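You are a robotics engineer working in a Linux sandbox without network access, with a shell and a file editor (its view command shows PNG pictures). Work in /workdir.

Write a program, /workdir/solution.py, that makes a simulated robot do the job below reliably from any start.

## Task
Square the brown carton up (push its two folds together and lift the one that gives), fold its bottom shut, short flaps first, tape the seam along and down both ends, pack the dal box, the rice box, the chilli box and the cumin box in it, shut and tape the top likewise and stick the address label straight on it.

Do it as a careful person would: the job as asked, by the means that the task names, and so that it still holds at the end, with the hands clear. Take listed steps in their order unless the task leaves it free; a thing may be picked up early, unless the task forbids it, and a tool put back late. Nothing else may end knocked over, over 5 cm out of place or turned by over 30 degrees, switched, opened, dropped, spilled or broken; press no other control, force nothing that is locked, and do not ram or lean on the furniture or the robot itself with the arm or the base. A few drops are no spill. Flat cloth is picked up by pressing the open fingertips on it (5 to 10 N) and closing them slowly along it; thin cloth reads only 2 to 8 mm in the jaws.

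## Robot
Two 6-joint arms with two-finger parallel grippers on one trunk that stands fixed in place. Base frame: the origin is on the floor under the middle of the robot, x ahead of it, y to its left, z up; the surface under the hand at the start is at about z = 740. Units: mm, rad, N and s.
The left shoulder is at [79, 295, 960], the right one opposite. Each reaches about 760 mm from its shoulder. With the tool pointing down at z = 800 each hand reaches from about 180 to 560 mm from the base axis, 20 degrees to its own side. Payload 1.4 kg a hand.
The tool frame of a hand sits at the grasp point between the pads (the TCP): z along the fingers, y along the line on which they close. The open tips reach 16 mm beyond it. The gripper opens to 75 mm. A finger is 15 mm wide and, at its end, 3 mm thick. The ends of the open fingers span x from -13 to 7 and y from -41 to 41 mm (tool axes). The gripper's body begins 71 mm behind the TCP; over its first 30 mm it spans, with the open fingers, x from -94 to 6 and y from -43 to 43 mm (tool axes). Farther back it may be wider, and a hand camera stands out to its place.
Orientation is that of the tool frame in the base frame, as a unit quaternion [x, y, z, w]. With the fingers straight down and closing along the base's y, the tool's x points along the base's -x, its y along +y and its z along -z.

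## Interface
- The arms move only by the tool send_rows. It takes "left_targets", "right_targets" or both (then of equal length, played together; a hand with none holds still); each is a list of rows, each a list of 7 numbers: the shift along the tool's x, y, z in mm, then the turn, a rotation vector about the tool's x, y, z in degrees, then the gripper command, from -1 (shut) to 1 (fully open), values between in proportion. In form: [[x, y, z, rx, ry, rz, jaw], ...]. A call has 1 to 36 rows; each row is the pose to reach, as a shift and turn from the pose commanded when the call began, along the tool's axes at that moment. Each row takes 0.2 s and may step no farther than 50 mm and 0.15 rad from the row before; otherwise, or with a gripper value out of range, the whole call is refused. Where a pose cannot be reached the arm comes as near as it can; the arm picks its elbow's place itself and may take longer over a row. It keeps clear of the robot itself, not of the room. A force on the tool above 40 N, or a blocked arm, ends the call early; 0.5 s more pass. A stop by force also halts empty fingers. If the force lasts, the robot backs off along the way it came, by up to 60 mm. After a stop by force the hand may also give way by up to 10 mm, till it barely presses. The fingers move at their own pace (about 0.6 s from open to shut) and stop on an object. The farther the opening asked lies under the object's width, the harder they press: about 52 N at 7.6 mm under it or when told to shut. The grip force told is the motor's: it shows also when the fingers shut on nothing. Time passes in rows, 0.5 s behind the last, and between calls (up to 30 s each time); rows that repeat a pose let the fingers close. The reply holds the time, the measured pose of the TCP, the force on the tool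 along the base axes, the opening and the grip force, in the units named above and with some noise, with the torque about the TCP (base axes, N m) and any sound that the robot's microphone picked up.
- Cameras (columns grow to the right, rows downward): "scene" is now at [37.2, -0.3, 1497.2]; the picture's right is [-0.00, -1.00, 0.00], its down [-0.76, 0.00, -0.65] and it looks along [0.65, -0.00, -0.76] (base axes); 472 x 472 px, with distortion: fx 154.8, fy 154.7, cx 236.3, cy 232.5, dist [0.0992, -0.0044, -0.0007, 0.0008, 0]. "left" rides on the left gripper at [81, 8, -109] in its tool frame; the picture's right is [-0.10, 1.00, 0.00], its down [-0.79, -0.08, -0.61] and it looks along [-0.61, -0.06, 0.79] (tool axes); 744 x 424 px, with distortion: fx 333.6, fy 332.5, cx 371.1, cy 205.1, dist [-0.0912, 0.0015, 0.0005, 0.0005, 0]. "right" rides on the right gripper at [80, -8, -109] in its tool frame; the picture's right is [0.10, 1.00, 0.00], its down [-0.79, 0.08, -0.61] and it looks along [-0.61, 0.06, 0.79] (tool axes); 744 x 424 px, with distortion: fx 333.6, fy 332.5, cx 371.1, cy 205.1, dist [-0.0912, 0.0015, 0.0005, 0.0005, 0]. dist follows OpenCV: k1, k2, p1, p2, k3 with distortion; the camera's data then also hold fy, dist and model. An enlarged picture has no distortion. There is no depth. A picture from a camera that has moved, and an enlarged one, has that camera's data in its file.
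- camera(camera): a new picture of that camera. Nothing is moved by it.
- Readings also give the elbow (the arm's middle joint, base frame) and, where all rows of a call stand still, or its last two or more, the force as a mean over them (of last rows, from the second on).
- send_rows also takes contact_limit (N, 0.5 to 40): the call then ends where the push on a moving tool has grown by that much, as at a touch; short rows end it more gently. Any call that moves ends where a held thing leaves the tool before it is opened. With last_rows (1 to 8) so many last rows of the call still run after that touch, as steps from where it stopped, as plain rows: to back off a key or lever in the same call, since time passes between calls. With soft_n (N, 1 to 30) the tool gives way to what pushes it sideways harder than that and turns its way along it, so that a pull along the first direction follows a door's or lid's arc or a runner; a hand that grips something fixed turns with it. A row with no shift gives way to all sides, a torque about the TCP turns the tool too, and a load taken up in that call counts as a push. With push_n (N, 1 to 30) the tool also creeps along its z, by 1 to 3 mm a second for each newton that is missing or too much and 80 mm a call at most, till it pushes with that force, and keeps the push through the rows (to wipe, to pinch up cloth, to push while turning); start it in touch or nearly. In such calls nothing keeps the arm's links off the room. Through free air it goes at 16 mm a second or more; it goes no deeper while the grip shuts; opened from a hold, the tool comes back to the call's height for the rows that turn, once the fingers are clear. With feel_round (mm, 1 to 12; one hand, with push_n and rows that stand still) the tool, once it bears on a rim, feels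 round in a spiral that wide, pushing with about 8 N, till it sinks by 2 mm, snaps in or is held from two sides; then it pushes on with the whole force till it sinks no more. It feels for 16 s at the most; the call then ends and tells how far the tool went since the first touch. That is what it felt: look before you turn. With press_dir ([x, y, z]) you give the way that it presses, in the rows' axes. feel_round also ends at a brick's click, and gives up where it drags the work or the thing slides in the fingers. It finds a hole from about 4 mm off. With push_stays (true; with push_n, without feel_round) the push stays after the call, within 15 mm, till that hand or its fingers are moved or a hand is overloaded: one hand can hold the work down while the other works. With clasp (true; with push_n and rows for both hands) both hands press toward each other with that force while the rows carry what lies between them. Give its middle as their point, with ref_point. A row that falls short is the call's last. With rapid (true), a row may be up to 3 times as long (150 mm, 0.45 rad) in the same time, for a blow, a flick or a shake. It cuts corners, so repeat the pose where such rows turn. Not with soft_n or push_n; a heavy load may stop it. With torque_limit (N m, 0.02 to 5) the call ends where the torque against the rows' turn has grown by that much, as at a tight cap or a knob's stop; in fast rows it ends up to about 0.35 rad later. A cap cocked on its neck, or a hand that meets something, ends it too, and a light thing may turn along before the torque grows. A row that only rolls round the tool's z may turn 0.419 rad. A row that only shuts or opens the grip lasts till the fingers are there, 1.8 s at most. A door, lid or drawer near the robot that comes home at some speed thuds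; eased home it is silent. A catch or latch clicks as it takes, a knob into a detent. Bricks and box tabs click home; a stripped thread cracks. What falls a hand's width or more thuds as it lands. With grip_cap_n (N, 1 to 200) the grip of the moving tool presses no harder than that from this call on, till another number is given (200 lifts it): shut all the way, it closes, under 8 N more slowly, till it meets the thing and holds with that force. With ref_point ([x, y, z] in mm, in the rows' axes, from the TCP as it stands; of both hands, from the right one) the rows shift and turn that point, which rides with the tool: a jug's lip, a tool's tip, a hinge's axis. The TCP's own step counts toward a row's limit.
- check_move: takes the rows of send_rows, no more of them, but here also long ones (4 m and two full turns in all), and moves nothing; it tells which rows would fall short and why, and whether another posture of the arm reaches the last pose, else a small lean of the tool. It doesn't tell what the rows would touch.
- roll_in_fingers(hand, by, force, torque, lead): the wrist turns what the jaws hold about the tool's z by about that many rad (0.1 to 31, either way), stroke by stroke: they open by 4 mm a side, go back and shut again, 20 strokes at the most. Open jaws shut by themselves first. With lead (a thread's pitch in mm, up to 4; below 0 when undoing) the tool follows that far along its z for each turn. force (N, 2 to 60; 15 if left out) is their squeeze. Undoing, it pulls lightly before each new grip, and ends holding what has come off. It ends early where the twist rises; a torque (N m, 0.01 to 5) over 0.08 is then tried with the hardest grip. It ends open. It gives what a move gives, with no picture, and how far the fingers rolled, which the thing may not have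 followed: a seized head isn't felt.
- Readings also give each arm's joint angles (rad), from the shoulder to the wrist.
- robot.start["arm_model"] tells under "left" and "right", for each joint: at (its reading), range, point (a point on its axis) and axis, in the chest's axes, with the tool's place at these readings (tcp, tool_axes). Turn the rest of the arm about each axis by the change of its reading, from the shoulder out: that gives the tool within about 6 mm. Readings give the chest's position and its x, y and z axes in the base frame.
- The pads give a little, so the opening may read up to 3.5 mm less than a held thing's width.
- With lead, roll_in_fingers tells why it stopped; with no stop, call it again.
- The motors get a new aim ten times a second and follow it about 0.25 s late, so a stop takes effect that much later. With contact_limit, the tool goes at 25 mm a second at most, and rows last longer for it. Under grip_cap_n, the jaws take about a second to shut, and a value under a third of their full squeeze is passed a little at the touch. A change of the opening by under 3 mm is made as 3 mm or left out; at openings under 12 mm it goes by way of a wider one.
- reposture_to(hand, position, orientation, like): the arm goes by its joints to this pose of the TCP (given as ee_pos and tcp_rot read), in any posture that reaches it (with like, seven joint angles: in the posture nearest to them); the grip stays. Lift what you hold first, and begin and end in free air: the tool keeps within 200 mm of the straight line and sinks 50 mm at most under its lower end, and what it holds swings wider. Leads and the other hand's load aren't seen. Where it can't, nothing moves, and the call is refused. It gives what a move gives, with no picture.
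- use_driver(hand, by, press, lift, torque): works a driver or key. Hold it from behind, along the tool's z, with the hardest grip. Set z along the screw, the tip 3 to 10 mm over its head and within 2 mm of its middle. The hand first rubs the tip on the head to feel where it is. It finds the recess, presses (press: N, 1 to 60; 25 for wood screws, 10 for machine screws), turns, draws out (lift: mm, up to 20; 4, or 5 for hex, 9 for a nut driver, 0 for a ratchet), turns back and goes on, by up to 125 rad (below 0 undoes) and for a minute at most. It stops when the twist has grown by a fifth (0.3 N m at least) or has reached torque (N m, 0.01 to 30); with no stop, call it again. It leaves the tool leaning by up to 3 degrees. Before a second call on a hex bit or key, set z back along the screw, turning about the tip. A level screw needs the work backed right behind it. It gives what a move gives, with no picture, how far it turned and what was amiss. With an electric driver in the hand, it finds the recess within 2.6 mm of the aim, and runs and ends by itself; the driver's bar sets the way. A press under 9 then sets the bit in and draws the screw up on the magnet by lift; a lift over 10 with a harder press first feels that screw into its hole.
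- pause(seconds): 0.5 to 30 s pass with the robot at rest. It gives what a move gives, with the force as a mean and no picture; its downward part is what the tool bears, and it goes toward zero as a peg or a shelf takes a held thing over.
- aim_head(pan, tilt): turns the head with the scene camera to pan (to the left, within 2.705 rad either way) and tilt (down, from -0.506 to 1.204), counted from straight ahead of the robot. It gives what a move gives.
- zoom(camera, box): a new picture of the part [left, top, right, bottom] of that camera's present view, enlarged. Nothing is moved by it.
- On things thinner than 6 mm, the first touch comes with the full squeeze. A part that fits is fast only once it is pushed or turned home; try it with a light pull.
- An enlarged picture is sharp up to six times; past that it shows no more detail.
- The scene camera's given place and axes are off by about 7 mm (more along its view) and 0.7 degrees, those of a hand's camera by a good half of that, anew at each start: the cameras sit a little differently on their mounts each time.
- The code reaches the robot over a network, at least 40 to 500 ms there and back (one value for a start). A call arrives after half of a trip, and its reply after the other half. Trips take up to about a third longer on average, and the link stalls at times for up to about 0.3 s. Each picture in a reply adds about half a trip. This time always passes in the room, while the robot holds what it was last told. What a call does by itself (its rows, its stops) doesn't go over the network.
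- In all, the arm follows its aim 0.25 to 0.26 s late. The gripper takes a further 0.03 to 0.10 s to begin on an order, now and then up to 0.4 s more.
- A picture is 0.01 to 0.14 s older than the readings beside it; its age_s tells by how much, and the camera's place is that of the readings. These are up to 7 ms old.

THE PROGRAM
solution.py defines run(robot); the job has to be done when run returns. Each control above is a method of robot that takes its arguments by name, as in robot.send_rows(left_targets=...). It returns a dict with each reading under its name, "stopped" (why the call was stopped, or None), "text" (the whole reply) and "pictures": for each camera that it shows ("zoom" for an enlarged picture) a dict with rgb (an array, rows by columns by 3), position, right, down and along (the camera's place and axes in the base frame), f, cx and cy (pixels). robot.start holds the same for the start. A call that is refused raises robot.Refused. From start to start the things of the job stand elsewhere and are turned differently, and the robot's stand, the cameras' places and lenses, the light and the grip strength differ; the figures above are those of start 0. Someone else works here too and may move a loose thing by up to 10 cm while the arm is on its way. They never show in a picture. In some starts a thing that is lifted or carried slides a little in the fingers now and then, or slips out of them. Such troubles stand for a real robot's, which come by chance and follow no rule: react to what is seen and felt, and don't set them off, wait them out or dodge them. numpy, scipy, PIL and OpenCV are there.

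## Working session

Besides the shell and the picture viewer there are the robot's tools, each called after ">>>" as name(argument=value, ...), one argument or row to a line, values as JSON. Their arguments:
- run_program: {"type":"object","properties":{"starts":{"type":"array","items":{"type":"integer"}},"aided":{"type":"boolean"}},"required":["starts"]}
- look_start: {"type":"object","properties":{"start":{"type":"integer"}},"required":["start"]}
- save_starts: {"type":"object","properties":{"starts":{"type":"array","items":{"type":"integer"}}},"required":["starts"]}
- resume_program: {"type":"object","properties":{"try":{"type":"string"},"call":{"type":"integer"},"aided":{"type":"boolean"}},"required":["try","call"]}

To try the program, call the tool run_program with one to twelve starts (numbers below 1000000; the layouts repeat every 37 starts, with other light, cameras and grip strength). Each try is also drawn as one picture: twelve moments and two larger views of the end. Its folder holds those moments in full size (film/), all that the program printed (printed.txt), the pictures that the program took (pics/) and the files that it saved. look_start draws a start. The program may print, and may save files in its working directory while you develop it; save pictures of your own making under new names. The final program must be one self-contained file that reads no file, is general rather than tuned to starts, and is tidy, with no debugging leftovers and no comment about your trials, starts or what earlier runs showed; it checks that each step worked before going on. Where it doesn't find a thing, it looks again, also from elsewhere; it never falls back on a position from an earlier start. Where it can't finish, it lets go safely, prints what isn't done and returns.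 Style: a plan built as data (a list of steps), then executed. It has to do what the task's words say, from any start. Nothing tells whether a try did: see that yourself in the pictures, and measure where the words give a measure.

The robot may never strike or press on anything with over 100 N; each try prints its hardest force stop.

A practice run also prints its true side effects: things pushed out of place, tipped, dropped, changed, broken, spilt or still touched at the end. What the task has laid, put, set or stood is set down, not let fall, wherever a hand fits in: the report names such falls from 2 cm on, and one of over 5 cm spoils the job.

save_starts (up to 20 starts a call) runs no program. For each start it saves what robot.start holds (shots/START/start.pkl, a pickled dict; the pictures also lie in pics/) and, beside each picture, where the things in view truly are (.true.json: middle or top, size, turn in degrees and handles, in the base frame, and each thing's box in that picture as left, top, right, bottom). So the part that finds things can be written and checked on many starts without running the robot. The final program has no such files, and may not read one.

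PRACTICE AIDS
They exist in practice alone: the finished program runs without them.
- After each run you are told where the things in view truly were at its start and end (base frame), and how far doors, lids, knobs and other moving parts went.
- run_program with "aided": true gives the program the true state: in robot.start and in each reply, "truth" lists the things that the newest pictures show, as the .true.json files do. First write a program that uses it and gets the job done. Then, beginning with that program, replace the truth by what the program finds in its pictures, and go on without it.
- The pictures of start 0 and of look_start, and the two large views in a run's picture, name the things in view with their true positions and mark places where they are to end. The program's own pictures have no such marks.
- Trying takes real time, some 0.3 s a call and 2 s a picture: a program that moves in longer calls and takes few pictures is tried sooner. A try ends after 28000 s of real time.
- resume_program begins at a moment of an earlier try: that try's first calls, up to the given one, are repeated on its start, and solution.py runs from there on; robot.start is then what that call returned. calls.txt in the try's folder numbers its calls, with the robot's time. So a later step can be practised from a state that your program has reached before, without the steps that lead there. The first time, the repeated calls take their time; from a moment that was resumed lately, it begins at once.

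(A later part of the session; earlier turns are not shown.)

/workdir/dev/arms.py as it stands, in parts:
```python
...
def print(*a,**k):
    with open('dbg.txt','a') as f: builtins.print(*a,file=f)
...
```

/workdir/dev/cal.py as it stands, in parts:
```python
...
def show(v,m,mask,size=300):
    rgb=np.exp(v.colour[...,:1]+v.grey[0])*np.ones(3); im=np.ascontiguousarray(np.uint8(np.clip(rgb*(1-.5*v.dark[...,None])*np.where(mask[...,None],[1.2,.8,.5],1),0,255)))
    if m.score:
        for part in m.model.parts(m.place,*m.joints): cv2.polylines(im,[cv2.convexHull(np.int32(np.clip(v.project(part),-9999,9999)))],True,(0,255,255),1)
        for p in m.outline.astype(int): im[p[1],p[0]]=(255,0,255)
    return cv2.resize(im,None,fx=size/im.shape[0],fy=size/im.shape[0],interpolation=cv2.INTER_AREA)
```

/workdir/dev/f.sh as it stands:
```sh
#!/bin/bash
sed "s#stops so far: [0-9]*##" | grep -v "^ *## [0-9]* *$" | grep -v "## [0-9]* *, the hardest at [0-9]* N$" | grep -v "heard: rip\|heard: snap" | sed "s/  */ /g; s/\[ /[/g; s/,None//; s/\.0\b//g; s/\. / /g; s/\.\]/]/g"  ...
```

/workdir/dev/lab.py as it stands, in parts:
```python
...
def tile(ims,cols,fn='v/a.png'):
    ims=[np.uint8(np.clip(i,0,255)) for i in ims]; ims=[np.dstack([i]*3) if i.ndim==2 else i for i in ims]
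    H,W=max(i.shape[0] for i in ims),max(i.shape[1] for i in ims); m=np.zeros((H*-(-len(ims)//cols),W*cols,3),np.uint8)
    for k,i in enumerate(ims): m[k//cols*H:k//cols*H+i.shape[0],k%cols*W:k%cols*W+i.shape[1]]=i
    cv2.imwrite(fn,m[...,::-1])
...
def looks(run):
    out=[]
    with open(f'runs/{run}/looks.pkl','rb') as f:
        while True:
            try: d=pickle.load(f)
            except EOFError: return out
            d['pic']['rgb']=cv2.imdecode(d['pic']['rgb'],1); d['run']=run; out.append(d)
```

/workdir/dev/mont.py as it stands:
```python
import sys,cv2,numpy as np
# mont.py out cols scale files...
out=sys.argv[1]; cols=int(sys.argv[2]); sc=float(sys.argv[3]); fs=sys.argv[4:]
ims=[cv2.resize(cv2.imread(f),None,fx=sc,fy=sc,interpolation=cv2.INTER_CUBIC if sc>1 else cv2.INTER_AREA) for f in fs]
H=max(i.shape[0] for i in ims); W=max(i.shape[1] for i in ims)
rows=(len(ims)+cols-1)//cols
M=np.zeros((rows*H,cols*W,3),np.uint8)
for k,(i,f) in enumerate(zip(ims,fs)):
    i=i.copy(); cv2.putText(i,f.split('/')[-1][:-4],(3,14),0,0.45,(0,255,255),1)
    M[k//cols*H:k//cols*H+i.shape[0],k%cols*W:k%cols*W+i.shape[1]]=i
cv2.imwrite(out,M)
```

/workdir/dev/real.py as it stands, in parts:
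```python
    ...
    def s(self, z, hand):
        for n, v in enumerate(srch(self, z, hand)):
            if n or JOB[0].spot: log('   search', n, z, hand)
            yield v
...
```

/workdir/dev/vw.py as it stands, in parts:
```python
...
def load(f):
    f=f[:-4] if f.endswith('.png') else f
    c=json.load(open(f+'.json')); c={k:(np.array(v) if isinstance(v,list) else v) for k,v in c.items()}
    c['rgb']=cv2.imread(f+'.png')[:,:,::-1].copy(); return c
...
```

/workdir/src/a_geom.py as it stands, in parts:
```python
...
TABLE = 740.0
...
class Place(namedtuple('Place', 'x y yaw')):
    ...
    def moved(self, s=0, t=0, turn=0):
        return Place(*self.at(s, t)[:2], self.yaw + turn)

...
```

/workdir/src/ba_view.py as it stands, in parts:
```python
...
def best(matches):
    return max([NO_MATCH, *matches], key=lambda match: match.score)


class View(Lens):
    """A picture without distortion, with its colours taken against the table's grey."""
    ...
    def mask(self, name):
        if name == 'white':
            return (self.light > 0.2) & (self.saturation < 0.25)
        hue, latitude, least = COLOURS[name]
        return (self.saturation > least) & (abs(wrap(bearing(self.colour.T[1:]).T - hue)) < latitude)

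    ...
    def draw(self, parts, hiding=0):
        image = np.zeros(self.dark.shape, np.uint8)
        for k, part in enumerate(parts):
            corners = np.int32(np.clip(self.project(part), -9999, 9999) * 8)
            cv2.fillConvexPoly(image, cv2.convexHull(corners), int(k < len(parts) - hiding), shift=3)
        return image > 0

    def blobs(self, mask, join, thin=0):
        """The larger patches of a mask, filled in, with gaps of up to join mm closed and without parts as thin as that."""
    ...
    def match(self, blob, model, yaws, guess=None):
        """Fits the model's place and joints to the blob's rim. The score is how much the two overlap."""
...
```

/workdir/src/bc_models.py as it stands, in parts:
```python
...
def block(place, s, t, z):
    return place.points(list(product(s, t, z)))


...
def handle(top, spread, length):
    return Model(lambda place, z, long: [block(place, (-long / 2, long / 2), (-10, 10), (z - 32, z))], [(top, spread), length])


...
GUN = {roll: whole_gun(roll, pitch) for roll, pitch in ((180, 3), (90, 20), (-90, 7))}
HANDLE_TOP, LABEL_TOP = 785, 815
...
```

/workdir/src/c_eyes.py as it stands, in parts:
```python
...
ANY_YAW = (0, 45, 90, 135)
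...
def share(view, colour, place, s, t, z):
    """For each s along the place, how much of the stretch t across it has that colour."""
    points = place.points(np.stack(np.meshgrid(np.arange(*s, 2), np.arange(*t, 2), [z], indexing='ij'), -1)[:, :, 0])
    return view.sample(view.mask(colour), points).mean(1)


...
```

```bash
cd /workdir && sed -n 420,873p src/e_job.py; cat src/z_run.py
```

```text
        rig.swing(shoving(c, 970, off=30))
        rig.move(shoving(c, z, off=25), step=25)
        rig.move(shoving(c, z), shoving(c.moved(t=by), z, 1 + 1.2 * packed), step=8, hold=2)
        grep(self, 'shoved')
        rig.move(shoving(c, z, off=15), shoving(c, 970, off=30), step=25)
        self.carton = self.carton.moved(t=by)
        rig.rest('left')

    def centre(self, shape, z):
        """Brings the carton back to its spot if it has strayed. Drawing it nearer takes the firmer hold of the whole hands."""
        c, aim = self.look(shape), self.spot
        for attempt in range(4):
            along, across = self.spot.local(c.at())
            in_line = shape != 'lying' and abs(along) < 50 and abs(c.yaw - self.spot.yaw) < 12
            if in_line and across > 27:
                height, roll = (855, 8) if shape == 'bottom' else (814, 175)
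                self.roll_over(10, (height, height + 8, height), roll, roll)
            elif in_line and across < -22:
                self.shove(850 if shape == 'bottom' else 810, -across)
            elif c.distance(self.spot) > 28 or abs(c.yaw - self.spot.yaw) > 6:
                self.rig.swing(squeezing(c, c.yaw, z + 70, out=70))
                line = self.slide(z, c.yaw, aim)
                self.rig.move(squeezing(aim, line, z + 70, out=70))
                self.rig.rest()
            else:
                break
            c = self.look(shape)
            aim = aim.moved(turn=np.clip(aim.yaw - c.yaw, -12, 12))
        return c

    def turn_round(self, side):
        rig, z = self.rig, FACE[side] - 35
        line = self.look(side).yaw
        rig.swing(squeezing(self.carton, line, z + 60, out=70))
        for yaw, normal in ((135, 0), (225, 90), (180 + self.spot.yaw, 180)):
            c = self.look(side)
            rig.move(*[squeezing(c, a, z, out=30) for a in np.linspace(line, c.yaw - normal, 10)])
            line = self.slide(z, c.yaw - normal, self.spot._replace(yaw=yaw))
        self.carton, self.heavy_end = self.spot, self.heavy_end * (1 if side == 'bottom' else -1)
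        rig.move(squeezing(self.carton, line, z + 60, out=70))
        rig.rest()

    def roll_over(self, force, heights, first, last, loose=False):
        """Takes the carton between both hands, rolls it about its long axis and sets it down on its spot."""
        rig, c, spot = self.rig, self.carton, self.spot
        low, high, end = heights
        hold = lambda *how, **more: clasping(*how, loose=loose, **more)
        rig.swing(hold(c, low + 70, first, out=60))
        rig.move(hold(c, low, first, out=25))
        rig.move(hold(c, low, first), hold(c, low, first, force), step=8, hold=1)
        grep(self, 'clasped')
        if abs(np.linalg.norm(rig.tip('left') - rig.tip('right')) - 2 * END) > 45:
            raise Trouble('the hands have missed the ends of the carton')
        rig.move(hold(spot, high, first, force), step=10, hold=1)
        rig.move(*[hold(spot, high, a, force) for a in range(first, last + 1, 5)], hold=1)
        grep(self, 'rolled')
        rig.move(hold(spot, end - 5, last, force, weight=0), step=8, hold=1)
        grep(self, 'down')
        rig.move(hold(spot, end, last), hold(spot, end, last, out=25), step=8)
        rig.move(hold(spot, end + 90, max(8, last - 25), out=70))
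        self.carton = spot
        rig.rest()

    def stand_up(self):
        self.centre('lying', 829)
        self.roll_over(8, (829, 920, 877), 25, 115, loose=True)

    def true_up(self, skew):
        """Takes the standing carton between the hands again if it is more askew than that, or off its spot."""
        for attempt in range(2):
            c = self.look('stand')
            grep(self, 'shear %.0f' % self.joints[4])
            if abs(self.joints[4]) < skew and c.distance(self.spot) < 35 and abs(c.yaw - self.spot.yaw) < skew:
                return
            self.roll_over(8, (877, 890, 877), 115, 115, loose=True)
        self.look('stand')

    def flip(self):
        """Rolls the carton over till its taped seam is out of sight, and straightens a flap that has bent under it."""
        bent = False
        for attempt in range(3):
            if len(self.eyes.bare_seam(self.look('bottom'), 'bottom')) > 70:
                if bent:
                    self.centre('open', FACE['top'] - 35)
                    self.spread_long(FACE['top'], 20)
                return
            self.centre('bottom', 855)
            bent = self.joints[5] > 8
            self.roll_over(10, (855, 908, 814), 8, 188)
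        raise Trouble('the carton did not turn over')

    # -- the flaps

    def spread_long(self, z, angle):
        """Bends the long flaps outward; they bar the way of the short ones if they lean in."""
        rig, c = self.rig, self.carton
        rig.swing(spreading(c, z + 120, -45, 110), spreading(c, z + 80, -45))
        rig.move(spreading(c, z, -45), spreading(c, z, -20), step=15)
        rig.move(*[spreading(c, z, a, force=4) for a in (0, angle / 2, angle)], step=10, hold=10)
        grep(self, 'spread')
        rig.move(spreading(c, z, -10), spreading(c, z + 70, -20), spreading(c, z + 100, -20, 110), step=25)
        rig.rest()

    def fold_short(self, side):
        """At the bottom the flaps are overbent and stay. At the top the boxes are in the way of that, so a hand keeps them down."""
        rig, z = self.rig, FACE[side]
        most, t = (160, 0) if side == 'bottom' else (105, -20)
        on = lambda *how, **more: on_short_flaps(self.carton, *how, t=t, **more)
        fold = lambda first, last: rig.move(*[on(z, a, force=min(a / 5, 4)) for a in range(first, last + 1, 5)], step=15, hold=1)
        off = lambda *hands: rig.move(*[on(z, a, 10, hands=hands) for a in range(most - 10, 39, -10)], on(z + 20, 20, 70, hands=hands), step=20)
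        for attempt in range(4):
            self.true_up(11 if attempt else 20) if side == 'bottom' else self.centre('top ajar', z - 40)
            rig.swing(on(z + 30, 0, 70), on(z, 0, 25))
            fold(0, 40)
            grep(self, 'span %.0f' % np.linalg.norm(rig.tip('left') - rig.tip('right')))
            if np.linalg.norm(rig.tip('left') - rig.tip('right')) < 215:
                break
            rig.move(on(z, 0, 25), on(z + 30, 0, 70), step=20)
            self.spread_long(z, 20 + 8 * attempt)
        else:
            raise Trouble('the short flaps did not fold')
        fold(45, most)
        rig.pause(12)
        grep(self, 'short')
        if side == 'bottom':
            off(*HANDS)
            rig.rest()
        else:
            off('right')
            self.lay_bridge(z)
            off('left')

    def lay_bridge(self, z):
        """The right hand takes its short flap down again and slides on, over the one that the left hand holds."""
        rig = self.rig
        for aside in (0, -15):
            c = self.carton.moved(t=aside)
            rig.swing(bridging(c, z, 80, back=230), bridging(c, z, 80, back=110), bridging(c, z, 75, back=65))
            rig.move(bridging(c, z, 14, 2.5, 65), step=8, hold=1)
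            grep(self, 'between')
            if rig.tip('right')[2] < z + 45:
                break
            rig.move(bridging(c, z, 75, back=65), bridging(c, z, 80, back=110), step=15)
        else:
            raise Trouble('the hand does not get between the long flaps')
        rig.move(bridging(c, z, 20, 2.5), step=8, hold=2)
        grep(self, 'slid')
        self.bridge = c = c.moved(np.clip(BRIDGE_TIP[0] - c.local(rig.tip('right'))[0], 0, 15))
        rig.move(bridging(c, z, 20, 2.5), bridging(c, z, -5, 8), bridging(c, z, -8, 22), step=8, hold=1, contact_limit=30)
        grep(self, 'bridge')

    def fold_over_bridge(self, z):
        """Folds the near long flap till it keeps the short ones down, and draws the bridge out. Tells whether the flap gave way."""
        rig, c = self.rig, self.follow('top')
        near = lambda *how, s=0: on_near_flap(c.moved(LOADED + s), z, *how)
        push = lambda angle: np.interp(angle, [0, 12], [0, 9])

        def fold(first, last):
            rig.move(*[{**near(a, 70, push(a)), **bridging(self.bridge, z, -8, 22, brace=push(a) / 3)}
                       for a in range(first, last + 1, 5)], step=12, hold=2)
            grep(self, 'near %d' % last)
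            if abs(self.follow('top').yaw - c.yaw) > 10:
                raise Trouble('the carton has turned under the hand')
            return c.local(rig.tip('left'))[1] - c.local(self.carton.at(LOADED - 28))[1]

        rig.swing(near(0, 125, 0, 50, s=40), near(0, 64, 0, 12))
        if fold(0, 10) + 14 > fold(15, 40):
            rig.move(near(0, 64, 0, 12), near(0, 125, 0, 50, s=40), step=20)
            rig.move(*[bridging(self.bridge, z, lift, 0, back) for lift, back in ((5, 0), (20, 65), (75, 90), (80, 230))], step=15)
            rig.rest()
            return False
        rig.move(*[{**near(40, 70, 5.5), **bridging(self.bridge, z, lift, force, back)} for lift, force, back in
                   ((-4, 8, 0), (4, 5, 55), (8, 3, 105), (15, 0, 145), (80, 0, 230))], step=12)
        grep(self, 'drawn')
        if self.follow('top').distance(c) > 35:
            raise Trouble('the hand has dragged the carton along')
        return True

    def trap_short(self, z):
        """Has the near long flap of the top keep the short ones down, with the left hand on it."""
        for attempt in range(3):
            if not self.bridge:
                c = self.centre('top ajar', z - 40).moved(LOADED)
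                if self.joints[0] > 32:
                    self.rig.swing(on_near_flap(c.moved(40), z, 0, 125, off=50), on_near_flap(c, z, 30, 64, off=12))
                    return
                self.fold_short('top')
            gave, self.bridge = self.fold_over_bridge(z), None
            if gave:
                return
        raise Trouble('the short flaps bar the long one')

    def fold_long(self, side):
        """Creases the near long flap, while the right hand backs the carton up, and then shuts both."""
        rig, z = self.rig, FACE[side]
        first, along = (40, LOADED) if side == 'top' else (0, 0)
        if side == 'top':
            self.trap_short(z)
        else:
            c = self.look('bottom ajar')
            rig.swing(on_near_flap(c.moved(80), z, 0, 125, off=50), on_near_flap(c, z, 0, 64, off=12))
        c = self.reach_behind(z, along)
        rig.move(*[{**on_near_flap(c, z, a, *crease(a)), **on_far_flap(c, z, 0, 43, backing(a))} for a in range(first, 96, 5)], step=12, hold=15)
        grep(self, 'long')
        rig.move(*[{**on_near_flap(c, z, a, lever, off=off), **on_far_flap(c, z, 0, 43, off=22)}
                   for a, lever, off in ((80, 56, 5), (45, 56, 12), (0, 20, 25))], step=20)
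        self.shut_long(side, 0)

    def reach_behind(self, z, along):
        """The right fingers go behind the far long flap, that far along it."""
        far = lambda s, lever, off: on_far_flap(self.carton.moved(s), z, 0, lever, off=off)
        self.rig.swing(far(-160, 85, 25), far(-120, 45, 25))
        self.rig.move(far(-60, 45, 24), far(along - 10, 45, 22), far(along, 45, 8), step=25, hold=1)
        return self.carton.moved(along)

    def shut_long(self, side, along):
        """The right hand folds the far long flap, while the left backs the carton up and then holds both flaps down."""
        rig, z, c = self.rig, FACE[side], self.follow(side).moved(along)
        rig.move(*[{**on_near_flap(c, z, 0, -16, off=near), **on_far_flap(c, z, 0, 45, off=far)} for near, far in ((25, 22), (15, 8))], step=20)
        rig.move(*[{**on_near_flap(c, z, 0, -16, backing(a)), **on_far_flap(c, z, a, *crease(a))} for a in range(0, 96, 5)], step=12, hold=15)
        grep(self, 'far')
        rig.move(on_near_flap(c, z, 0, -10, off=25), on_near_flap(c.moved(60), z, 0, 80, off=50))
        self.follow(side)
        self.press_flaps(z, 1)
        rig.move(on_far_flap(c, z, 90, 56, off=10), on_far_flap(c.moved(-120), z, 80, 56, off=50))
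        rig.rest('right')
        grep(self, 'shut', True)

    def press_flaps(self, z, ajar):
        """The left fingers come down on both long flaps and stay there. A near flap that is ajar would push them aside."""
        rig, c = self.rig, self.carton
        down = ((50, 0, -12, 0), (40, 3, -9, 2.5), (20, 5, 0, 2.5), (0, 8, 4, 1), (0, 14, 0, 0), (0, 22, 0, 0))
        for attempt in range(3):
            rig.swing(holding(c, z + 120, 0, s=110, t=-12 * ajar), holding(c, z + 72, 0, t=-12 * ajar))
            rig.move(*[holding(c, z + lift, force, t=t * ajar, away=away * ajar) for lift, force, t, away in down], step=8, hold=1)
            grep(self, 'held')
            miss = self.carton.local(rig.tip('left'))[1]
            if abs(miss) < 20 and -14 < rig.tip('left')[2] - z < 24:
                self.pressed = True
                return
            rig.move(holding(c, z, 0, t=miss), holding(c, z + 72, 0, t=miss), step=12)
            c = c.moved(t=-miss / 3)
        raise Trouble('the long flaps are not down')

    # -- taping

    def hold_down(self, side, loose=False):
        """Has the carton on its spot with the left hand on its long flaps, which are loose till the first tape is on."""
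        rig, z = self.rig, FACE[side]
        c = self.centre(side, z - 35)
        if loose:
            rig.swing(on_near_flap(c.moved(80), z, 0, 125, off=50), on_near_flap(c, z, 0, 20, off=25))
            self.reach_behind(z, -35)
            self.shut_long(side, -35)
        else:
            self.press_flaps(z, 0)

    def let_go(self, side):
        if self.pressed:
            self.rig.move(holding(self.carton, FACE[side] + 10, 0), holding(self.carton, FACE[side] + 80, 0, s=130), step=20)
            self.rig.rest('left')
        self.pressed = False

    def tape(self, side, up_to):
        """Tapes the right end and the seam from there up to that point, which the left hand holds down till it is seen."""
        self.look(side)
        for attempt in range(5):
            strayed = self.carton.distance(self.spot) > 50 or abs(self.carton.yaw - self.spot.yaw) > 13
            if not self.pressed or strayed or abs(self.carton.local(self.rig.tip('left'))[1]) > 24 or min(self.joints[:2]) < 35:
                self.let_go(side)
                self.hold_down(side, up_to == 0)
            self.park_gun()
            try:
                self.take_gun(True)
                self.roll_tape(side)
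                self.lay_gun(self.gun_park, True)
            except Slipped:
                self.free_hand('right')
            bare = self.eyes.bare_seam(self.look(side), side)
            grep(self, 'bare %s' % bare[[0, -1]] if np.any(bare < up_to) else 'taped')
            if not np.any(bare < up_to) and self.eyes.taped_end(self.carton, side) >= TAPE_DOWN[side]:
                self.let_go(side)
                self.park_gun()
                return
        raise Trouble('the tape did not stick')

    def check_seam(self, side):
        """Looks at the whole seam with the hands away, and tapes again where it is bare."""
        for attempt in range(3):
            bare = self.eyes.bare_seam(self.look(side), side)
            grep(self, 'seam %s' % bare)
            if len(bare) < 2:
                return
            if bare[0] > 0:
                self.turn_round(side)
            self.hold_down(side)
            self.tape(side, 0)
        raise Trouble('the seam is not taped all along')

    def roll_tape(self, side):
        """Feels where the roller is, and rolls it the way that it pays the tape out, which depends on how the gun lay."""
        rig, top = self.rig, FACE[side]
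        gun = Roller(rig, self.look(side), self.eyes.gun_face)
        end, far, crest = -END - ROLLER_RADIUS, HALF + ROLLER_SIDE, top + ROLLER_RADIUS
        hold = lambda *force: rig.move(holding(gun.c, top, *force))
        rig.move({**on_gun(self.gun, True, 190, True), **holding(gun.c, top, 22)}, step=30)
        rig.swing(gun.at((-230, 0, top + 70)))
        gun.fly((-45, 0, top + 70), (-45, 0, crest + 15))
        gun.feel(2, -45, 0, crest, down=2.5)
        grep(self, 'touch')
        gun.fly((-45, 0, top + 45), (-25, far + 30, top + 45), (-25, far + 30, top - 30))
        gun.feel(1, -25, far, top - 30, across=-3)
        grep(self, 'side')
        gun.fly((-25, far + 25, top - 28), (-25, far + 25, top + 50), (-80, 30, top + 50), (end - 35, 0, top + 45))
        gun.fly((end - 30, 0, top - 30))
        hold(22, 2)
        gun.feel(0, end, 0, top - 30, along=4.5)
        grep(self, 'feel')

        def along_wall(first, last):
            """The tape is heard as it comes off the roll; if it isn't, the roller runs beside the seam."""
            for aside in (13, -26, 13):
                rig.heard = ''
                gun.roll(end, 0, first, along=5)
                grep(self, 'wall')
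                gun.roll(end, 0, last, along=5)
                grep(self, 'wall')
                if 'rip' in rig.heard:
                    break
                gun.error[1] += aside
                gun.fly((end - 20, 0, last), (end - 20, 0, first))

        def land(s):
            """Sets the roller on the seam, and again farther in if it has gone down past the edge."""
            for attempt in range(3):
                gun.roll(s, 0, crest + 14)
                if gun.roll(s, 0, crest, down=3.5)[2] > -12:
                    break
                gun.fly((end - 15, 0, top - 10), (end - 15, 0, crest + 25))
                gun.error[0] -= 8
            gun.roll(s, 0, crest, down=7.5)
            grep(self, 'top')

        if gun.face > 0:
            along_wall(top - 58, top - 4)
            gun.roll(end - 3, 0, crest + 16)
            hold(16)
            land(-118)
            gun.roll(14, 0, crest, down=7.5)
            grep(self, 'mid')
            gun.fly((10, 0, top + 25), (0, 0, top + 110))
        else:
            gun.fly((end - 20, 0, top - 30), (end - 20, 0, top + 45), (14, 0, top + 45))
            land(14)
            gun.roll(-118, 0, crest, down=7.5)
            grep(self, 'mid')
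            gun.fly((-118, 0, top + 30), (end - 40, 0, top + 30))
            gun.roll(end - 30, 0, top - 22)
            along_wall(top - 18, top - 62)
            gun.fly((end - 15, 0, top - 55), (end - 90, 0, top - 20))
        gun.fly((-230, 0, top + 70))

    # -- the label

    def take_label(self, to):
        """Feels how high the label lies, takes it by its end, short of the feeder's bar, and brings it over its place.

        Returns where the hand has to think that place is."""
        rig, top, aim = self.rig, FACE['top'], to
        self.label = label = self.eyes.label(self.label)
        rig.swing(on_label(label, -110, 890, 0), on_label(label, -10, 860))
        rig.move(on_label(label, -10, LABEL_TOP + 5), on_label(label, -10, LABEL_TOP + 5, force=4), step=6, hold=2)
        grep(self, 'dispenser')
        z = np.clip(rig.tip('right')[2] - 7, LABEL_TOP - 20, LABEL_TOP + 25)
        rig.move(on_label(label, -10, z + 35), on_label(label, -90, z + 35), on_label(label, -90, z + 5, 44), step=20, hold=1)
        for s in (-38, -45, -52):
            rig.move(on_label(label, s, z), step=12, hold=2)
            rig.jaws('right', 0)
            grep(self, 'pinched')
            if rig.gap('right') < 2.5:
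                break
            rig.jaws('right', 44)
        else:
            raise Trouble('the fingers keep catching the label feeder')
        rig.move(on_label(label, s - 15, z + 18), on_label(label, s - 35, z + 78), step=8)
        rig.move(on_label(label, -80, top + 110))
        rig.swing(on_label(aim, -27, top + 105, dip=32))
        for attempt in range(4):
            rig.move(on_label(aim, -27, top + 105, dip=32), on_label(aim, -27, top + 40, dip=32), step=10, hold=2)
            seen = self.eyes.held_label(to)
            grep(self, 'label %s' % (seen and np.r_[to.local(seen.at()), seen.yaw - to.yaw].round(1)))
            if seen is None:
                return None
            aside, turn = to.local(seen.at())[1], seen.yaw - to.yaw
            if abs(aside) < 5 and abs(turn) < 2 or attempt == 3:
                return aim
            rig.move(on_label(aim, -27, top + 105, dip=32), step=15)
            aim = aim.moved(0, -np.clip(aside, -25, 25), -np.clip(turn, -12, 12))

    def stick_label(self):
        """Lays the label on the near flap, pins it with a fingertip while the fingers come off it, and presses it all over."""
        rig, top = self.rig, FACE['top']
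        to = self.centre('top', top - 35).moved(t=-42)
        for attempt in range(3):
            try:
                aim = self.take_label(to)
                if aim:
                    break
            except Slipped:
                pass
            self.free_hand('right')
        else:
            raise Trouble('could not take the label')
        rig.move(on_label(aim, -27, top + 4, dip=32), step=8, hold=2)
        rig.swing(pressing('left', to.at(60, 0, top + 70)), pressing('left', to.at(25, 0, top + 15)))
        rig.move(pressing('left', to.at(25, 0, top), 5), step=8, hold=2)
        rig.jaws('right', 12)
        rig.move(on_label(aim, -70, top + 10, dip=32), step=8)
        rig.move(on_label(aim, -130, top + 90, dip=32))
        rig.rest('right')
        for s in (40, 14, -14, -40):
            rig.move(*[pressing('left', to.at(s, t, top + z), force) for t in (-22, 22) for z, force in ((12, 0), (0, 6), (0, 6), (12, 0))], step=20)
        rig.move(pressing('left', to.at(60, 0, top + 70)))
        rig.rest('left')
        c = self.look('top')
        stuck = self.eyes.stuck_label(c)
        grep(self, 'stuck %s %s' % (stuck and c.local(stuck.at()).round(), stuck and round(stuck.yaw - c.yaw, 1)))
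        if not stuck or abs(stuck.yaw - c.yaw) > 6:
            raise Trouble('the label does not lie straight on the top')


# ---------------------------------------------------------------- the plan

def shut(side):
    return [('fold the short flaps of the ' + side, Job.fold_short, side),
            ('fold the long flaps of the ' + side, Job.fold_long, side),
            ('tape one end and half the seam of the ' + side, Job.tape, side, 0),
            ('turn the carton round', Job.turn_round, side),
            ('hold the flaps of the %s down' % side, Job.hold_down, side),
            ('tape the other end and half of the ' + side, Job.tape, side, 20),
            ('see that the seam of the %s is taped all along' % side, Job.check_seam, side)]


PLAN = [('find the things', Job.survey),
        ('make room', Job.clear_boxes),
        ('square the carton up', Job.square_up),
        ('lay the tape gun ready', Job.park_gun),
        ('stand the carton bottom up', Job.stand_up),
        *shut('bottom'),
        ('turn the carton over', Job.flip),
        *[('pack the %s box' % name, Job.pack, name) for name in BOXES],
        *shut('top'),
        ('stick the label on', Job.stick_label),
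        ('put the tape gun back', Job.return_gun)]


def work(job, step, arguments):
    """Does a step, and begins it again with free hands if it goes wrong. Tells whether it is done."""
    for attempt in range(3):
        try:
            if attempt:
                job.back_off()
            step(job, *arguments)
            return True
        except (Trouble, job.rig.robot.Refused) as trouble:
            print('Trouble:', trouble)
    return False


def run(robot):
    job = Job(robot)
    for k, (what, step, *arguments) in enumerate(PLAN):
        if not work(job, step, arguments):
            work(job, Job.back_off, [])
            print('Not done:', '; '.join(left[0] for left in PLAN[k:]))
            return
    print('The carton is packed, taped and labelled.')
```

```bash
cd /workdir && cat src/c_eyes.py; cat dev/b.sh dev/g.sh
```

```text
# ---------------------------------------------------------------- finding the things

ANY_YAW = (0, 45, 90, 135)


def carton_in(view, shape, guess, doubt=0):
    """The best fit, less the doubt for each mm from the guess."""
    blobs, yaw = view.blobs(view.mask('brown'), 10, 10)[:2], guess.yaw if guess else 85
    fits = (view.match(blob, model, (yaw, yaw + 30, yaw - 30), guess) for blob in blobs for model in CARTON[shape])
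    found = best(m._replace(score=m.score - doubt * m.place.distance(guess)) if doubt and m.score else m for m in fits)
    return found if shape == 'lying' else turned_to(found, yaw)


def box_in(view, name, spread, fallen):
    """The box as it stands. One that has fallen may also lie on its side or stand on its end."""
    length, width, height = BOXES[name]
    sizes = [(length, width, height)] + [(length, height, width), (height, width, length)] * fallen
    for blob, size in product(view.blobs(view.mask(BOX_COLOURS[name]), 14), sizes):
        m = view.match(hull(blob), cuboid(size, TABLE + size[2], spread), ANY_YAW)
        yield m._replace(score=m.score - 0.03 * (size != sizes[0]), joints=Box(name, *size))


def handles_in(view, model):
    return [view.match(blob, model, ANY_YAW) for blob in view.blobs(view.mask('red'), 4)]


def guns_in(view):
    """Handles with a roll of tape ahead. The joint of each is how far the gun is turned about its handle."""
    for blob in view.blobs(view.mask('red'), 4):
        m = best(view.match(blob, handle(HANDLE_TOP, 1, length), ANY_YAW) for length in ((115, 15), (65, 10)))
        for end in (m.place.moved(turn=turn).moved(-m.joints[1] / 2) for turn in (0, 180) if m.score > 0.45):
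            if share(view, 'orange', end, (140, 260), (-80, 80), 780).mean() < 0.07:
                continue
            if share(view, 'red', end, (182, 212), (-42, -12), 797).mean() > 0.6:
                yield m._replace(place=end.moved(HANDLE_GRIP[1]), joints=0)
                continue
            whole = view.draw([block(end, (-20, 320), (-90, 90), (TABLE, 840))]) & (view.mask('orange') | view.mask('red'))
            fit = best(view.match(ndimage.binary_closing(whole, iterations=2), GUN[roll], [end.yaw])._replace(joints=roll) for roll in GUN)
            yield fit._replace(place=fit.place.moved(HANDLE_GRIP[-1] - HANDLE_GRIP[1])) if fit.joints == 180 else fit


def labels_in(view, top):
    return [view.match(hull(blob), cuboid((114, 76, 1), top, 1), ANY_YAW) for blob in view.blobs(view.mask('white'), 7)]


def turned_to(match, yaw):
    """The match, turned by half a turn if that brings it nearer to the yaw."""
    return match._replace(place=match.place._replace(yaw=yaw + wrap(match.place.yaw - yaw, 180))) if match.score else match


def share(view, colour, place, s, t, z):
    """For each s along the place, how much of the stretch t across it has that colour."""
    points = place.points(np.stack(np.meshgrid(np.arange(*s, 2), np.arange(*t, 2), [z], indexing='ij'), -1)[:, :, 0])
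    return view.sample(view.mask(colour), points).mean(1)


class Eyes:
    def __init__(self, rig):
        self.rig = rig
        self.fix, self.grey, self.wide, self.edges, self.fixed = np.zeros(6), None, None, None, None
        self.gun_face, self.gun_edge, self.gun_rise = 1, 0, 0
        self.fallen = set()

    def view(self, hand):
        return View(self.rig.call('camera', camera=hand)['pictures'][hand])

    def turn_head(self, pan=0, tilt=0.95):
        self.rig.call('aim_head', pan=pan, tilt=tilt)
        self.wide = self.rig.call('camera', camera='scene')['pictures']['scene']

    def zoom(self, point, half):
        """An enlarged view of the scene camera, that many mm to each side of the point."""
        lens = Lens(self.wide, self.fix)
        ray = (lens.project(point) - lens.centre) / lens.f
        size = np.array(self.wide['rgb'].shape[1::-1])
        middle = np.clip(lens.centre + lens.f * ray * (1 + self.wide['dist'][0] * (ray @ ray)), 10, size - 10)
        reach = half * lens.f * (1 + 0.8 * (ray @ ray)) / np.linalg.norm(point - lens.position)
        box = [int(edge) for edge in (*np.maximum(middle - reach, 0), *np.minimum(middle + reach, size))]
        return View(self.rig.call('zoom', camera='scene', box=box)['pictures']['zoom'], self.fix, self.grey)

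    def searches(self, z, hand):
        """Sets of views of the whole table: straight ahead, with the head turned, and from a hand above it."""
        over_table = lambda: [self.zoom(np.array([500, y, z]), 340) for y in (-430, 0, 430)]
        yield over_table()
        for pan in (0.7, -0.7):
            self.turn_head(pan)
            views = over_table()
            self.turn_head()
            yield views
        views = []
        for x, y in ((330, 520), (420, 300), (420, 80)) if hand else ():
            self.rig.swing({hand: eased(hand, np.array([x, y * SIDE[hand], 1090]), tool(-Z, -X))}, hold=2)
            views.append(self.view(hand))
        if hand:
            self.rig.rest(hand)
        yield views

    def find(self, what, finder, guess, middle, half, least, hand=None, beyond=25):
        """Looks where the thing was, and then everywhere. A thing found elsewhere gets a closer look."""
        on_table = lambda view: best(m for m in finder(view) if m.score > least and not self.edges.lack(m.place, POINT, -beyond))
        closer = lambda place: on_table(self.zoom(place.at(*middle), half))
        found = closer(guess) if guess else NO_MATCH
        if found.score and found.place.distance(guess) < 60:
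            return found
        if not found.score:
            found = next(filter(lambda m: m.score, (best(map(on_table, views)) for views in self.searches(middle[2], hand))), None)
        if found is None:
            raise Trouble('cannot find the ' + what)
        return next(m for m in (closer(found.place), found) if m.score)

    def map_table(self):
        view = View(self.wide, self.fix)
        top, fixed, grey = table_map(view)
        self.edges, self.fixed, self.grey = Room(~top), Room(fixed), view.grey + grey

    def calibrate(self):
        """Finds how the scene camera sits on the head: the flat carton has to lie in one place however the head is turned."""
        self.turn_head()
        self.map_table()
        for attempt in range(3):
            c, sights = self.carton(None, 'lying').place, []
            for pan, tilt in ((1.1, 1.2), (0, 0.55), (-1.1, 1.2), (0, 0.95)):
                self.turn_head(pan, tilt)
                view = self.zoom(c.at(-85, 0, TABLE), 290)
                sights.append((view.picture, carton_in(view, 'lying', c)))
            sights = [(picture, m) for picture, m in sights if m.score > 0.85 and m.place.distance(c) < 45]
            if len(sights) == 4:
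                break

        def miss(x, tolerance):
            parts = lying(Place(*x[6:9]), 2)
            rims = [robust(Lens(picture, x[:6]).outside(m.outline, parts) + x[9], tolerance) / 3 for picture, m in sights]
            return np.concatenate([*rims, x[:6] / [0.4, 0.4, 0.4, 4, 4, 6], x[9:] / 2])

        x = np.r_[self.fix, c, 0]
        for tolerance in (20, 5, 1.5):
            x = least_squares(miss, x, args=(tolerance,)).x
        self.fix = x[:6]
        self.map_table()

    def carton(self, guess, shape):
        middle, half = ((-65, 0, 780), 320) if shape == 'lying' else ((0, 0, 860), 260)
        return self.find('carton', lambda view: [carton_in(view, shape, guess)], guess, middle, half, 0.8)

    def follow(self, guess, shape):
        """The place of the carton while the hands are at it. They hide much of it, but it can't have gone far."""
        found = carton_in(self.zoom(guess.at(z=860), 260), shape, guess, 0.001)
        return found.place if found.score > 0.68 else guess

    def box(self, name, guess):
        """The place of the box, and its size as it lies."""
        found = self.find(name + ' box', lambda view: box_in(view, name, 1, name in self.fallen), guess, (0, 0, 775), 170, 0.7, 'left')
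        return found.place, found.joints

    def box_below(self, name, guess):
        """The same as the left hand sees it from just above, or no place."""
        matches = box_in(self.view('left'), name, 4, name in self.fallen)
        found = best(m for m in matches if m.score > 0.55 and m.place.distance(guess) < 130)
        return turned_to(found, guess.yaw).place, found.joints

    def packed(self, name, c):
        """Looks into the carton with the left hand."""
        length, width, height = BOXES[name]
        self.rig.swing(peering(c.at(*SLOTS[name][:2], 1085)), hold=2)
        seen = share(self.view('left'), BOX_COLOURS[name], c, (-END, END), (-HALF, HALF), TABLE + height + 8).mean()
        return seen * 4 * END * HALF > length * width / 10

    def gun(self, guess):
        """The place at which the handle is gripped, headed toward the roll."""
        found = self.find('tape gun', guns_in, guess, (40, 0, 775), 280, 0.57, 'right', 200)
        self.gun_face, self.gun_edge, self.gun_rise = 1 if found.joints == 0 else -1, round(sin(found.joints)), 0
        return found.place

    def gun_below(self, guess, spread):
        """The gun as the right hand sees it from above, or None. Its handle may rest on something."""
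        model = handle(HANDLE_TOP + self.gun_rise, spread, HANDLE_LENGTH[self.gun_face])
        found = best(m for m in handles_in(self.view('right'), model) if m.score > 0.7 and m.place.distance(guess) < 160)
        if found.score:
            rise = found.joints[0] - HANDLE_TOP
            self.gun_rise = rise * (rise > 20)
            return turned_to(found, guess.yaw).place.moved(HANDLE_GRIP[self.gun_face] - found.joints[1] / 2)

    def label(self, guess):
        found = self.find('label', lambda view: labels_in(view, LABEL_TOP), guess, (0, 0, LABEL_TOP), 150, 0.8, 'right')
        return turned_to(found, bearing(found.place.at() - arm_base('right'))).place

    def bare_seam(self, c, side):
        """The positions along the seam that no tape covers."""
        cover = share(self.zoom(c.at(z=FACE[side]), 170), 'orange', c, (-110, 111), (-5, 6), FACE[side])
        return np.arange(-110, 111, 2)[cover < 0.7]

    def taped_end(self, c, side):
        """How far the tape reaches down the right end without a break, as the right hand sees it."""
        z = FACE[side] - 10
        self.rig.swing(facing_end(c, z, 70), facing_end(c, z), hold=2)
        view = self.view('right')
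        record(self.rig, 'end', (tuple(c), side))
        self.rig.move(facing_end(c, z, 70))
        self.rig.rest('right')
        wall = c.points(np.array([[(-END, t, z + dz) for t in range(-60, 61, 2)] for dz in range(40, -130, -2)]))
        taped = view.sample(view.mask('orange'), wall).sum(1) > 12
        log('   end', 2 * max((len(list(rows)) for covered, rows in groupby(taped) if covered), default=0))
        return 2 * max((len(list(rows)) for covered, rows in groupby(taped) if covered), default=0)

    def held_label(self, place):
        """Where the label will come to lie, to judge by its free edge, which rests on the carton. None if there is none."""
        view = self.zoom(place.at(z=FACE['top']), 150)
        record(self.rig, 'held label', tuple(place))
        grid = np.stack(np.meshgrid(np.arange(-20, 115), np.arange(-75, 76), [FACE['top'] + 1], indexing='ij'), -1)[:, :, 0]
        white = cv2.morphologyEx(np.uint8(view.sample(view.mask('white'), place.points(grid)) > 0.5), cv2.MORPH_OPEN, np.ones((2, 2)))
        points = grid[white > 0][:, :2]
        if len(points) > 800:
            near, far = (points[np.argmax(points @ [1, way])] for way in (-0.5, 0.5))
            edge = np.array([points[points[:, 1] == t].max(0) for t in np.arange(near[1] + 5, far[1] - 4) if t in points[:, 1]])
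            if len(edge) > 40:
                return place.moved(*(near + far) / 2, np.degrees(np.arctan(np.polyfit(edge[:, 1], edge[:, 0], 1)[0]))).moved(-57)

    def stuck_label(self, c):
        view = self.zoom(c.at(z=FACE['top']), 190)
        return turned_to(best(m for m in labels_in(view, FACE['top'] + 2) if m.score > 0.7 and m.place.distance(c) < 80), c.yaw).place
#!/bin/bash
# b.sh [last step] [extra.py]
cd /workdir
cat src/*.py dev/dbg.py dev/real.py dev/full.py $2 | sed "s/'LASTSTEP'/${1:-99}/; s/'FIRSTSTEP'/'${FIRST:-x}'/g" > solution.py
echo "raw_run = run; run = guarded(run)" >> solution.py
python3 -m pyflakes solution.py 2>/dev/null | grep -v redefinition | head
g () 
{ 
    awk -v a=$2 -v b=$3 '{ if (match($0,/t=[0-9]+/)) t=substr($0,RSTART+2,RLENGTH-2)+0; else if (match($0,/## [0-9]+/)) t=substr($0,RSTART+3,RLENGTH-3)+0; if (t>=a && t<=b) print }' runs/${RUN:-098}_start$1/dbg.txt | sed -E 's/l tip[^|]*\| r tip/r/' | W=${W:-125} dev/f.sh | tr '\n' ';';
    echo;
    echo --
}
```

```bash
cd /workdir && source dev/g.sh; grep -n "gun" runs/104_start25/err.txt | tail -8 | cut -c1-200; ls runs/104_start25/pics | grep png | tail -32 | tr '\n' ' '
```

```text
20:206 tape gun None 0.91 0 [ 428. -513.   -5.] [-0. -3.  1.]
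25:300 tape gun None 0.91 0 [ 428. -513.   -5.] [-0. -3.  1.]
26:305 tape gun None hand12 rise 0 [ 431. -522.   -8.] [ 4.  5. -2.]
27:308 tape gun None hand4 rise 0 [ 429. -524.   -8.] [ 2.  7. -2.]
28:331 tape gun None 0.90 0 [ 379. -443.  255.] [-3. -0. -1.]
35:482 tape gun None 0.90 0 [ 379. -443.  255.] None
36:494 tape gun None hand12 rise 0 [ 378. -454.  253.] [ 8. -2. -3.]
37:497 tape gun None hand4 rise 0 [ 375. -454.  253.] [ 9.  1. -3.]
354_scene.png 355_zoom.png 356_zoom.png 357_zoom.png 359_scene.png 361_right.png 363_right.png 365_right.png 371_zoom.png 372_zoom.png 383_zoom.png 387_zoom.png 393_zoom.png 398_zoom.png 399_zoom.png 400_zoom.png 401_zoom.png 402_zoom.png 404_scene.png 405_zoom.png 406_zoom.png 407_zoom.png 409_scene.png 411_scene.png 412_zoom.png 413_zoom.png 414_zoom.png 416_scene.png 418_right.png 420_right.png 422_right.png 428_scene.png 
```

```bash
cd /workdir && P=runs/104_start25/pics; python3 dev/mont.py v/a.png 3 0.9 $P/399_zoom.png $P/400_zoom.png $P/412_zoom.png
```

```text
(no output)
```

View /workdir/v/a.png

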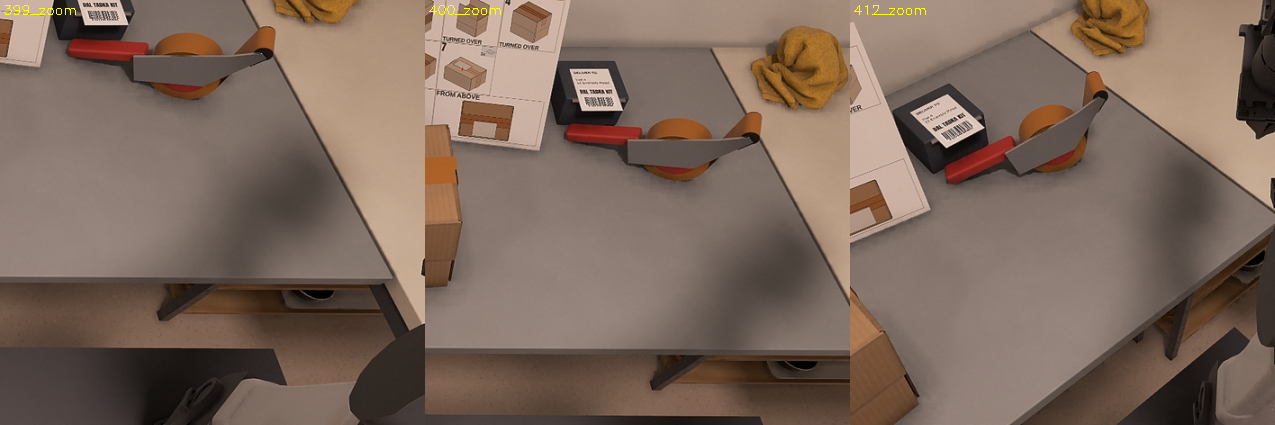

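```bash
cd /workdir && cat dev/cal.py | head -30; grep -n "GUN\b\|def whole_gun\|HANDLE_\|def handle" -A0 src/bc_models.py; sed -n '/def handle/,$p' src/bc_models.py; sed -n '/def match/,$p' src/ba_view.py; sed -n 1,40p dev/lk.py
```

```text
exec(open('dev/lab.py').read())
import time
def calib(views,ms):
    model=CARTON['flat'][0]
    def miss(x): 
        parts=model.parts(Place(*x[6:9]))
        return np.concatenate([robust(Lens(v.picture,x[:6]).outside(m.outline,parts)+x[9],tol)/3 for v,m in zip(views,ms)]+[x[:6]/[.4,.4,.4,4,4,6],[(x[9]-.5)/.3]])
    x=np.r_[np.zeros(6),ms[0].place,.5]
    for tol in (20,5,1.5): x=least_squares(miss,x).x
    return x
def tplace(d,shape,yaw):
    t=d['truth'].get('brown carton inside')
    if t is None: return None
    p=Place(*t['top'][:2],yaw+wrap(t['yaw']-yaw,180))
    return p.moved(t=44.5) if shape in('flat','tube','lying') else p
def show(v,m,mask,size=300):
    rgb=np.exp(v.colour[...,:1]+v.grey[0])*np.ones(3); im=np.ascontiguousarray(np.uint8(np.clip(rgb*(1-.5*v.dark[...,None])*np.where(mask[...,None],[1.2,.8,.5],1),0,255)))
    if m.score:
        for part in m.model.parts(m.place,*m.joints): cv2.polylines(im,[cv2.convexHull(np.int32(np.clip(v.project(part),-9999,9999)))],True,(0,255,255),1)
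        for p in m.outline.astype(int): im[p[1],p[0]]=(255,0,255)
    return cv2.resize(im,None,fx=size/im.shape[0],fy=size/im.shape[0],interpolation=cv2.INTER_AREA)
52:def handle(top, spread, length):
--
56:def whole_gun(roll, pitch):
--
66:GUN = {roll: whole_gun(roll, pitch) for roll, pitch in ((180, 3), (90, 20), (-90, 7))}
67:HANDLE_TOP, LABEL_TOP = 785, 815
68:HANDLE_LENGTH = {1: (125, 2), -1: (95, 5)}  # as it shows with the hub up (face 1) and with the plate up
69:HANDLE_GRIP = {1: 95, -1: 88}  # from its free end
def handle(top, spread, length):
    return Model(lambda place, z, long: [block(place, (-long / 2, long / 2), (-10, 10), (z - 32, z))], [(top, spread), length])


def whole_gun(roll, pitch):
    """Roll of tape, handle, roller and, if it lies on top, the plate. The gun is turned about its handle, which slopes by the pitch."""
    drum = lambda s, t, radius: [(s + radius * cos(a), t + radius * sin(a), z) for a in range(0, 360, 20) for z in (-24, 24)]
    plate = [[(s, t, -28) for s, t in ((24, 14), (24, -41), (124, -41), (200, 30), (194, 40))]] * (roll == 180)
    local = [np.array(part) @ (rot(Y, -pitch) @ rot(X, roll)).T
             for part in (drum(102, -27, 53), list(product((-95, 35), (-10, 10), (-16, 16))), drum(196, 33, 12), *plate)]
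    rise = TABLE + 3 * abs(cos(roll)) - np.vstack(local)[:, 2].min()
    return Model(lambda place: [place.points(part + rise * Z) for part in local], [], hiding=len(plate))


GUN = {roll: whole_gun(roll, pitch) for roll, pitch in ((180, 3), (90, 20), (-90, 7))}
HANDLE_TOP, LABEL_TOP = 785, 815
HANDLE_LENGTH = {1: (125, 2), -1: (95, 5)}  # as it shows with the hub up (face 1) and with the plate up
HANDLE_GRIP = {1: 95, -1: 88}  # from its free end
    def match(self, blob, model, yaws, guess=None):
        """Fits the model's place and joints to the blob's rim. The score is how much the two overlap."""
        outline, (usual, spread) = self.outline(blob), np.reshape(model.joints, (-1, 2)).T
        parts = lambda x: model.parts(Place(*x[:3]), *x[3:])
        miss = lambda x, tolerance: np.r_[robust(self.outside(outline, parts(x)) + 0.5, tolerance), (x[3:] - usual) / spread]
        middle = parts([0, 0, 0, *usual])[0].mean(0)
        seen = self.ground(np.argwhere(blob).mean(0)[::-1], middle[2])
        starts = [[*Place(*seen[:2], yaw).moved(-middle[0], middle[1]), *usual] for yaw in yaws]
        if len(outline) < 20 or not 0.3 < blob.sum() / (1 + self.draw(parts(starts[0])).sum()) < 3:
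            return NO_MATCH
        reach, starts = np.sqrt(blob.sum()) / 25, starts + ([[*guess, *usual]] if guess else [])
        x = min((least_squares(miss, x, args=(reach,), max_nfev=25) for x in starts), key=lambda fit: fit.cost).x
        for tolerance in (max(1.5, reach / 3), 1.5):
            x = least_squares(miss, x, args=(tolerance,), max_nfev=25).x
        drawn, plain = (self.draw(parts(x)[first:], model.hiding) for first in (0, model.faint))
        score = np.mean([(drawn & blob).sum() / (wanted & ~self.dark | blob).sum() for wanted in (drawn, plain)])
        return Match(score, Place(*x[:3]), x[3:], model, outline)


def robust(miss, tolerance):
    """Residuals of which those far over the tolerance count for little."""
    return np.sign(miss) * np.sqrt(np.log1p((miss / tolerance) ** 2))
# lk.py run name t1 t2 ... : recorded looks nearest to those times, with the fit
import sys
exec(open('dev/cal.py').read())
L=[l for l in looks(sys.argv[1]) if sys.argv[2] in l['name']]; ims=[]
for t in map(float,sys.argv[3:]):
    l=min(L,key=lambda l:abs(l['time']-t)); v=View(l['pic'],l['fix'],l['grey']) if l['info'][0]=='scene' or 'label' in l['name'] else View(l['pic']); im=l['pic']['rgb'].copy()
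    if l['name']=='carton':
        m=carton_in(v,l['info'][2],Place(*l['info'][1])); print(round(l['time']),l['info'][2],round(m.score,2),np.round(m.place),np.round(m.joints),'true',np.round(tplace(l,l['info'][2],m.place.yaw) or 0))
        for part in m.model.parts(m.place,*m.joints): cv2.polylines(im,[cv2.convexHull(np.int32(np.clip(v.project(part),-9999,9999)))],True,(0,255,255),1)
        for p in m.outline.astype(int): im[p[1],p[0]]=(255,0,255)
    ims.append(cv2.resize(im,None,fx=380/im.shape[0],fy=380/im.shape[0],interpolation=cv2.INTER_AREA))
tile(ims,min(4,len(ims)))
```

```bash
cd /workdir && cat > /tmp/t1.py <<'E'
exec(open('dev/cal.py').read())
import json
from PIL import Image
L=looks('104_start25'); l=[l for l in L if l['time']>400 and l.get('fix') is not None][-1]
def pic(n):
    d=json.load(open('runs/104_start25/pics/%s.json'%n)); d={k:(np.array(v) if isinstance(v,list) else v) for k,v in d.items()}
    d['rgb']=np.array(Image.open('runs/104_start25/pics/%s.png'%n).convert('RGB')); return d
print(json.load(open('runs/104_start25/pics/400_zoom.json')).keys())
ims=[]
for n in ('399_zoom','400_zoom','412_zoom'):
    v=View(pic(n),l['fix'],l['grey'])
    for blob in v.blobs(v.mask('red'),4):
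        m = best(v.match(blob, handle(HANDLE_TOP, 1, length), ANY_YAW) for length in ((115, 15), (65, 10)))
        print(n,blob.sum(),round(m.score,2),m.score and np.round(m.place),m.score and np.round(m.joints))
        if m.score:
          for turn in (0,180):
            end=m.place.moved(turn=turn).moved(-m.joints[1]/2)
            whole = v.draw([block(end, (-20, 320), (-90, 90), (TABLE, 840))]) & (v.mask('orange') | v.mask('red'))
            o=share(v,'orange',end,(140,260),(-80,80),780).mean()
            print('  ',round(o,2),round(share(v,'red',end,(182,212),(-42,-12),797).mean(),2))
            if o>.07:
              for roll in GUN:
                f=v.match(ndimage.binary_closing(whole, iterations=2), GUN[roll], [end.yaw]); print('     ',roll,round(f.score,2),f.score and np.round(f.place))
                if n=='400_zoom': ims.append(show(v,f,whole,380))
tile(ims[:3],3)
E
python3 /tmp/t1.py
```

```text
dict_keys(['position', 'right', 'down', 'along', 'f', 'cx', 'cy', 'age_s'])
399_zoom 1841 0.89 [ 685. -396.   84.] [785. 129.]
   0.02 0.0
   0.24 0.0
      180 0.35 [ 687. -429.  264.]
      90 0.54 [ 670. -419.  245.]
      -90 0.22 [ 642. -407.  257.]
399_zoom 223 0 0 0
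400_zoom 1662 0.9 [ 685. -396.   85.] [785. 129.]
   0.02 0.0
   0.24 0.0
      180 0.35 [ 687. -430.  264.]
      90 0.54 [ 670. -420.  246.]
      -90 0.22 [ 643. -408.  257.]
400_zoom 202 0 0 0
412_zoom 1889 0.9 [ 685. -397.   84.] [785. 128.]
   0.02 0.0
   0.23 0.0
      180 0.38 [ 688. -430.  263.]
      90 0.55 [ 670. -419.  245.]
      -90 0.21 [ 642. -406.  257.]
412_zoom 204 0 0 0
```

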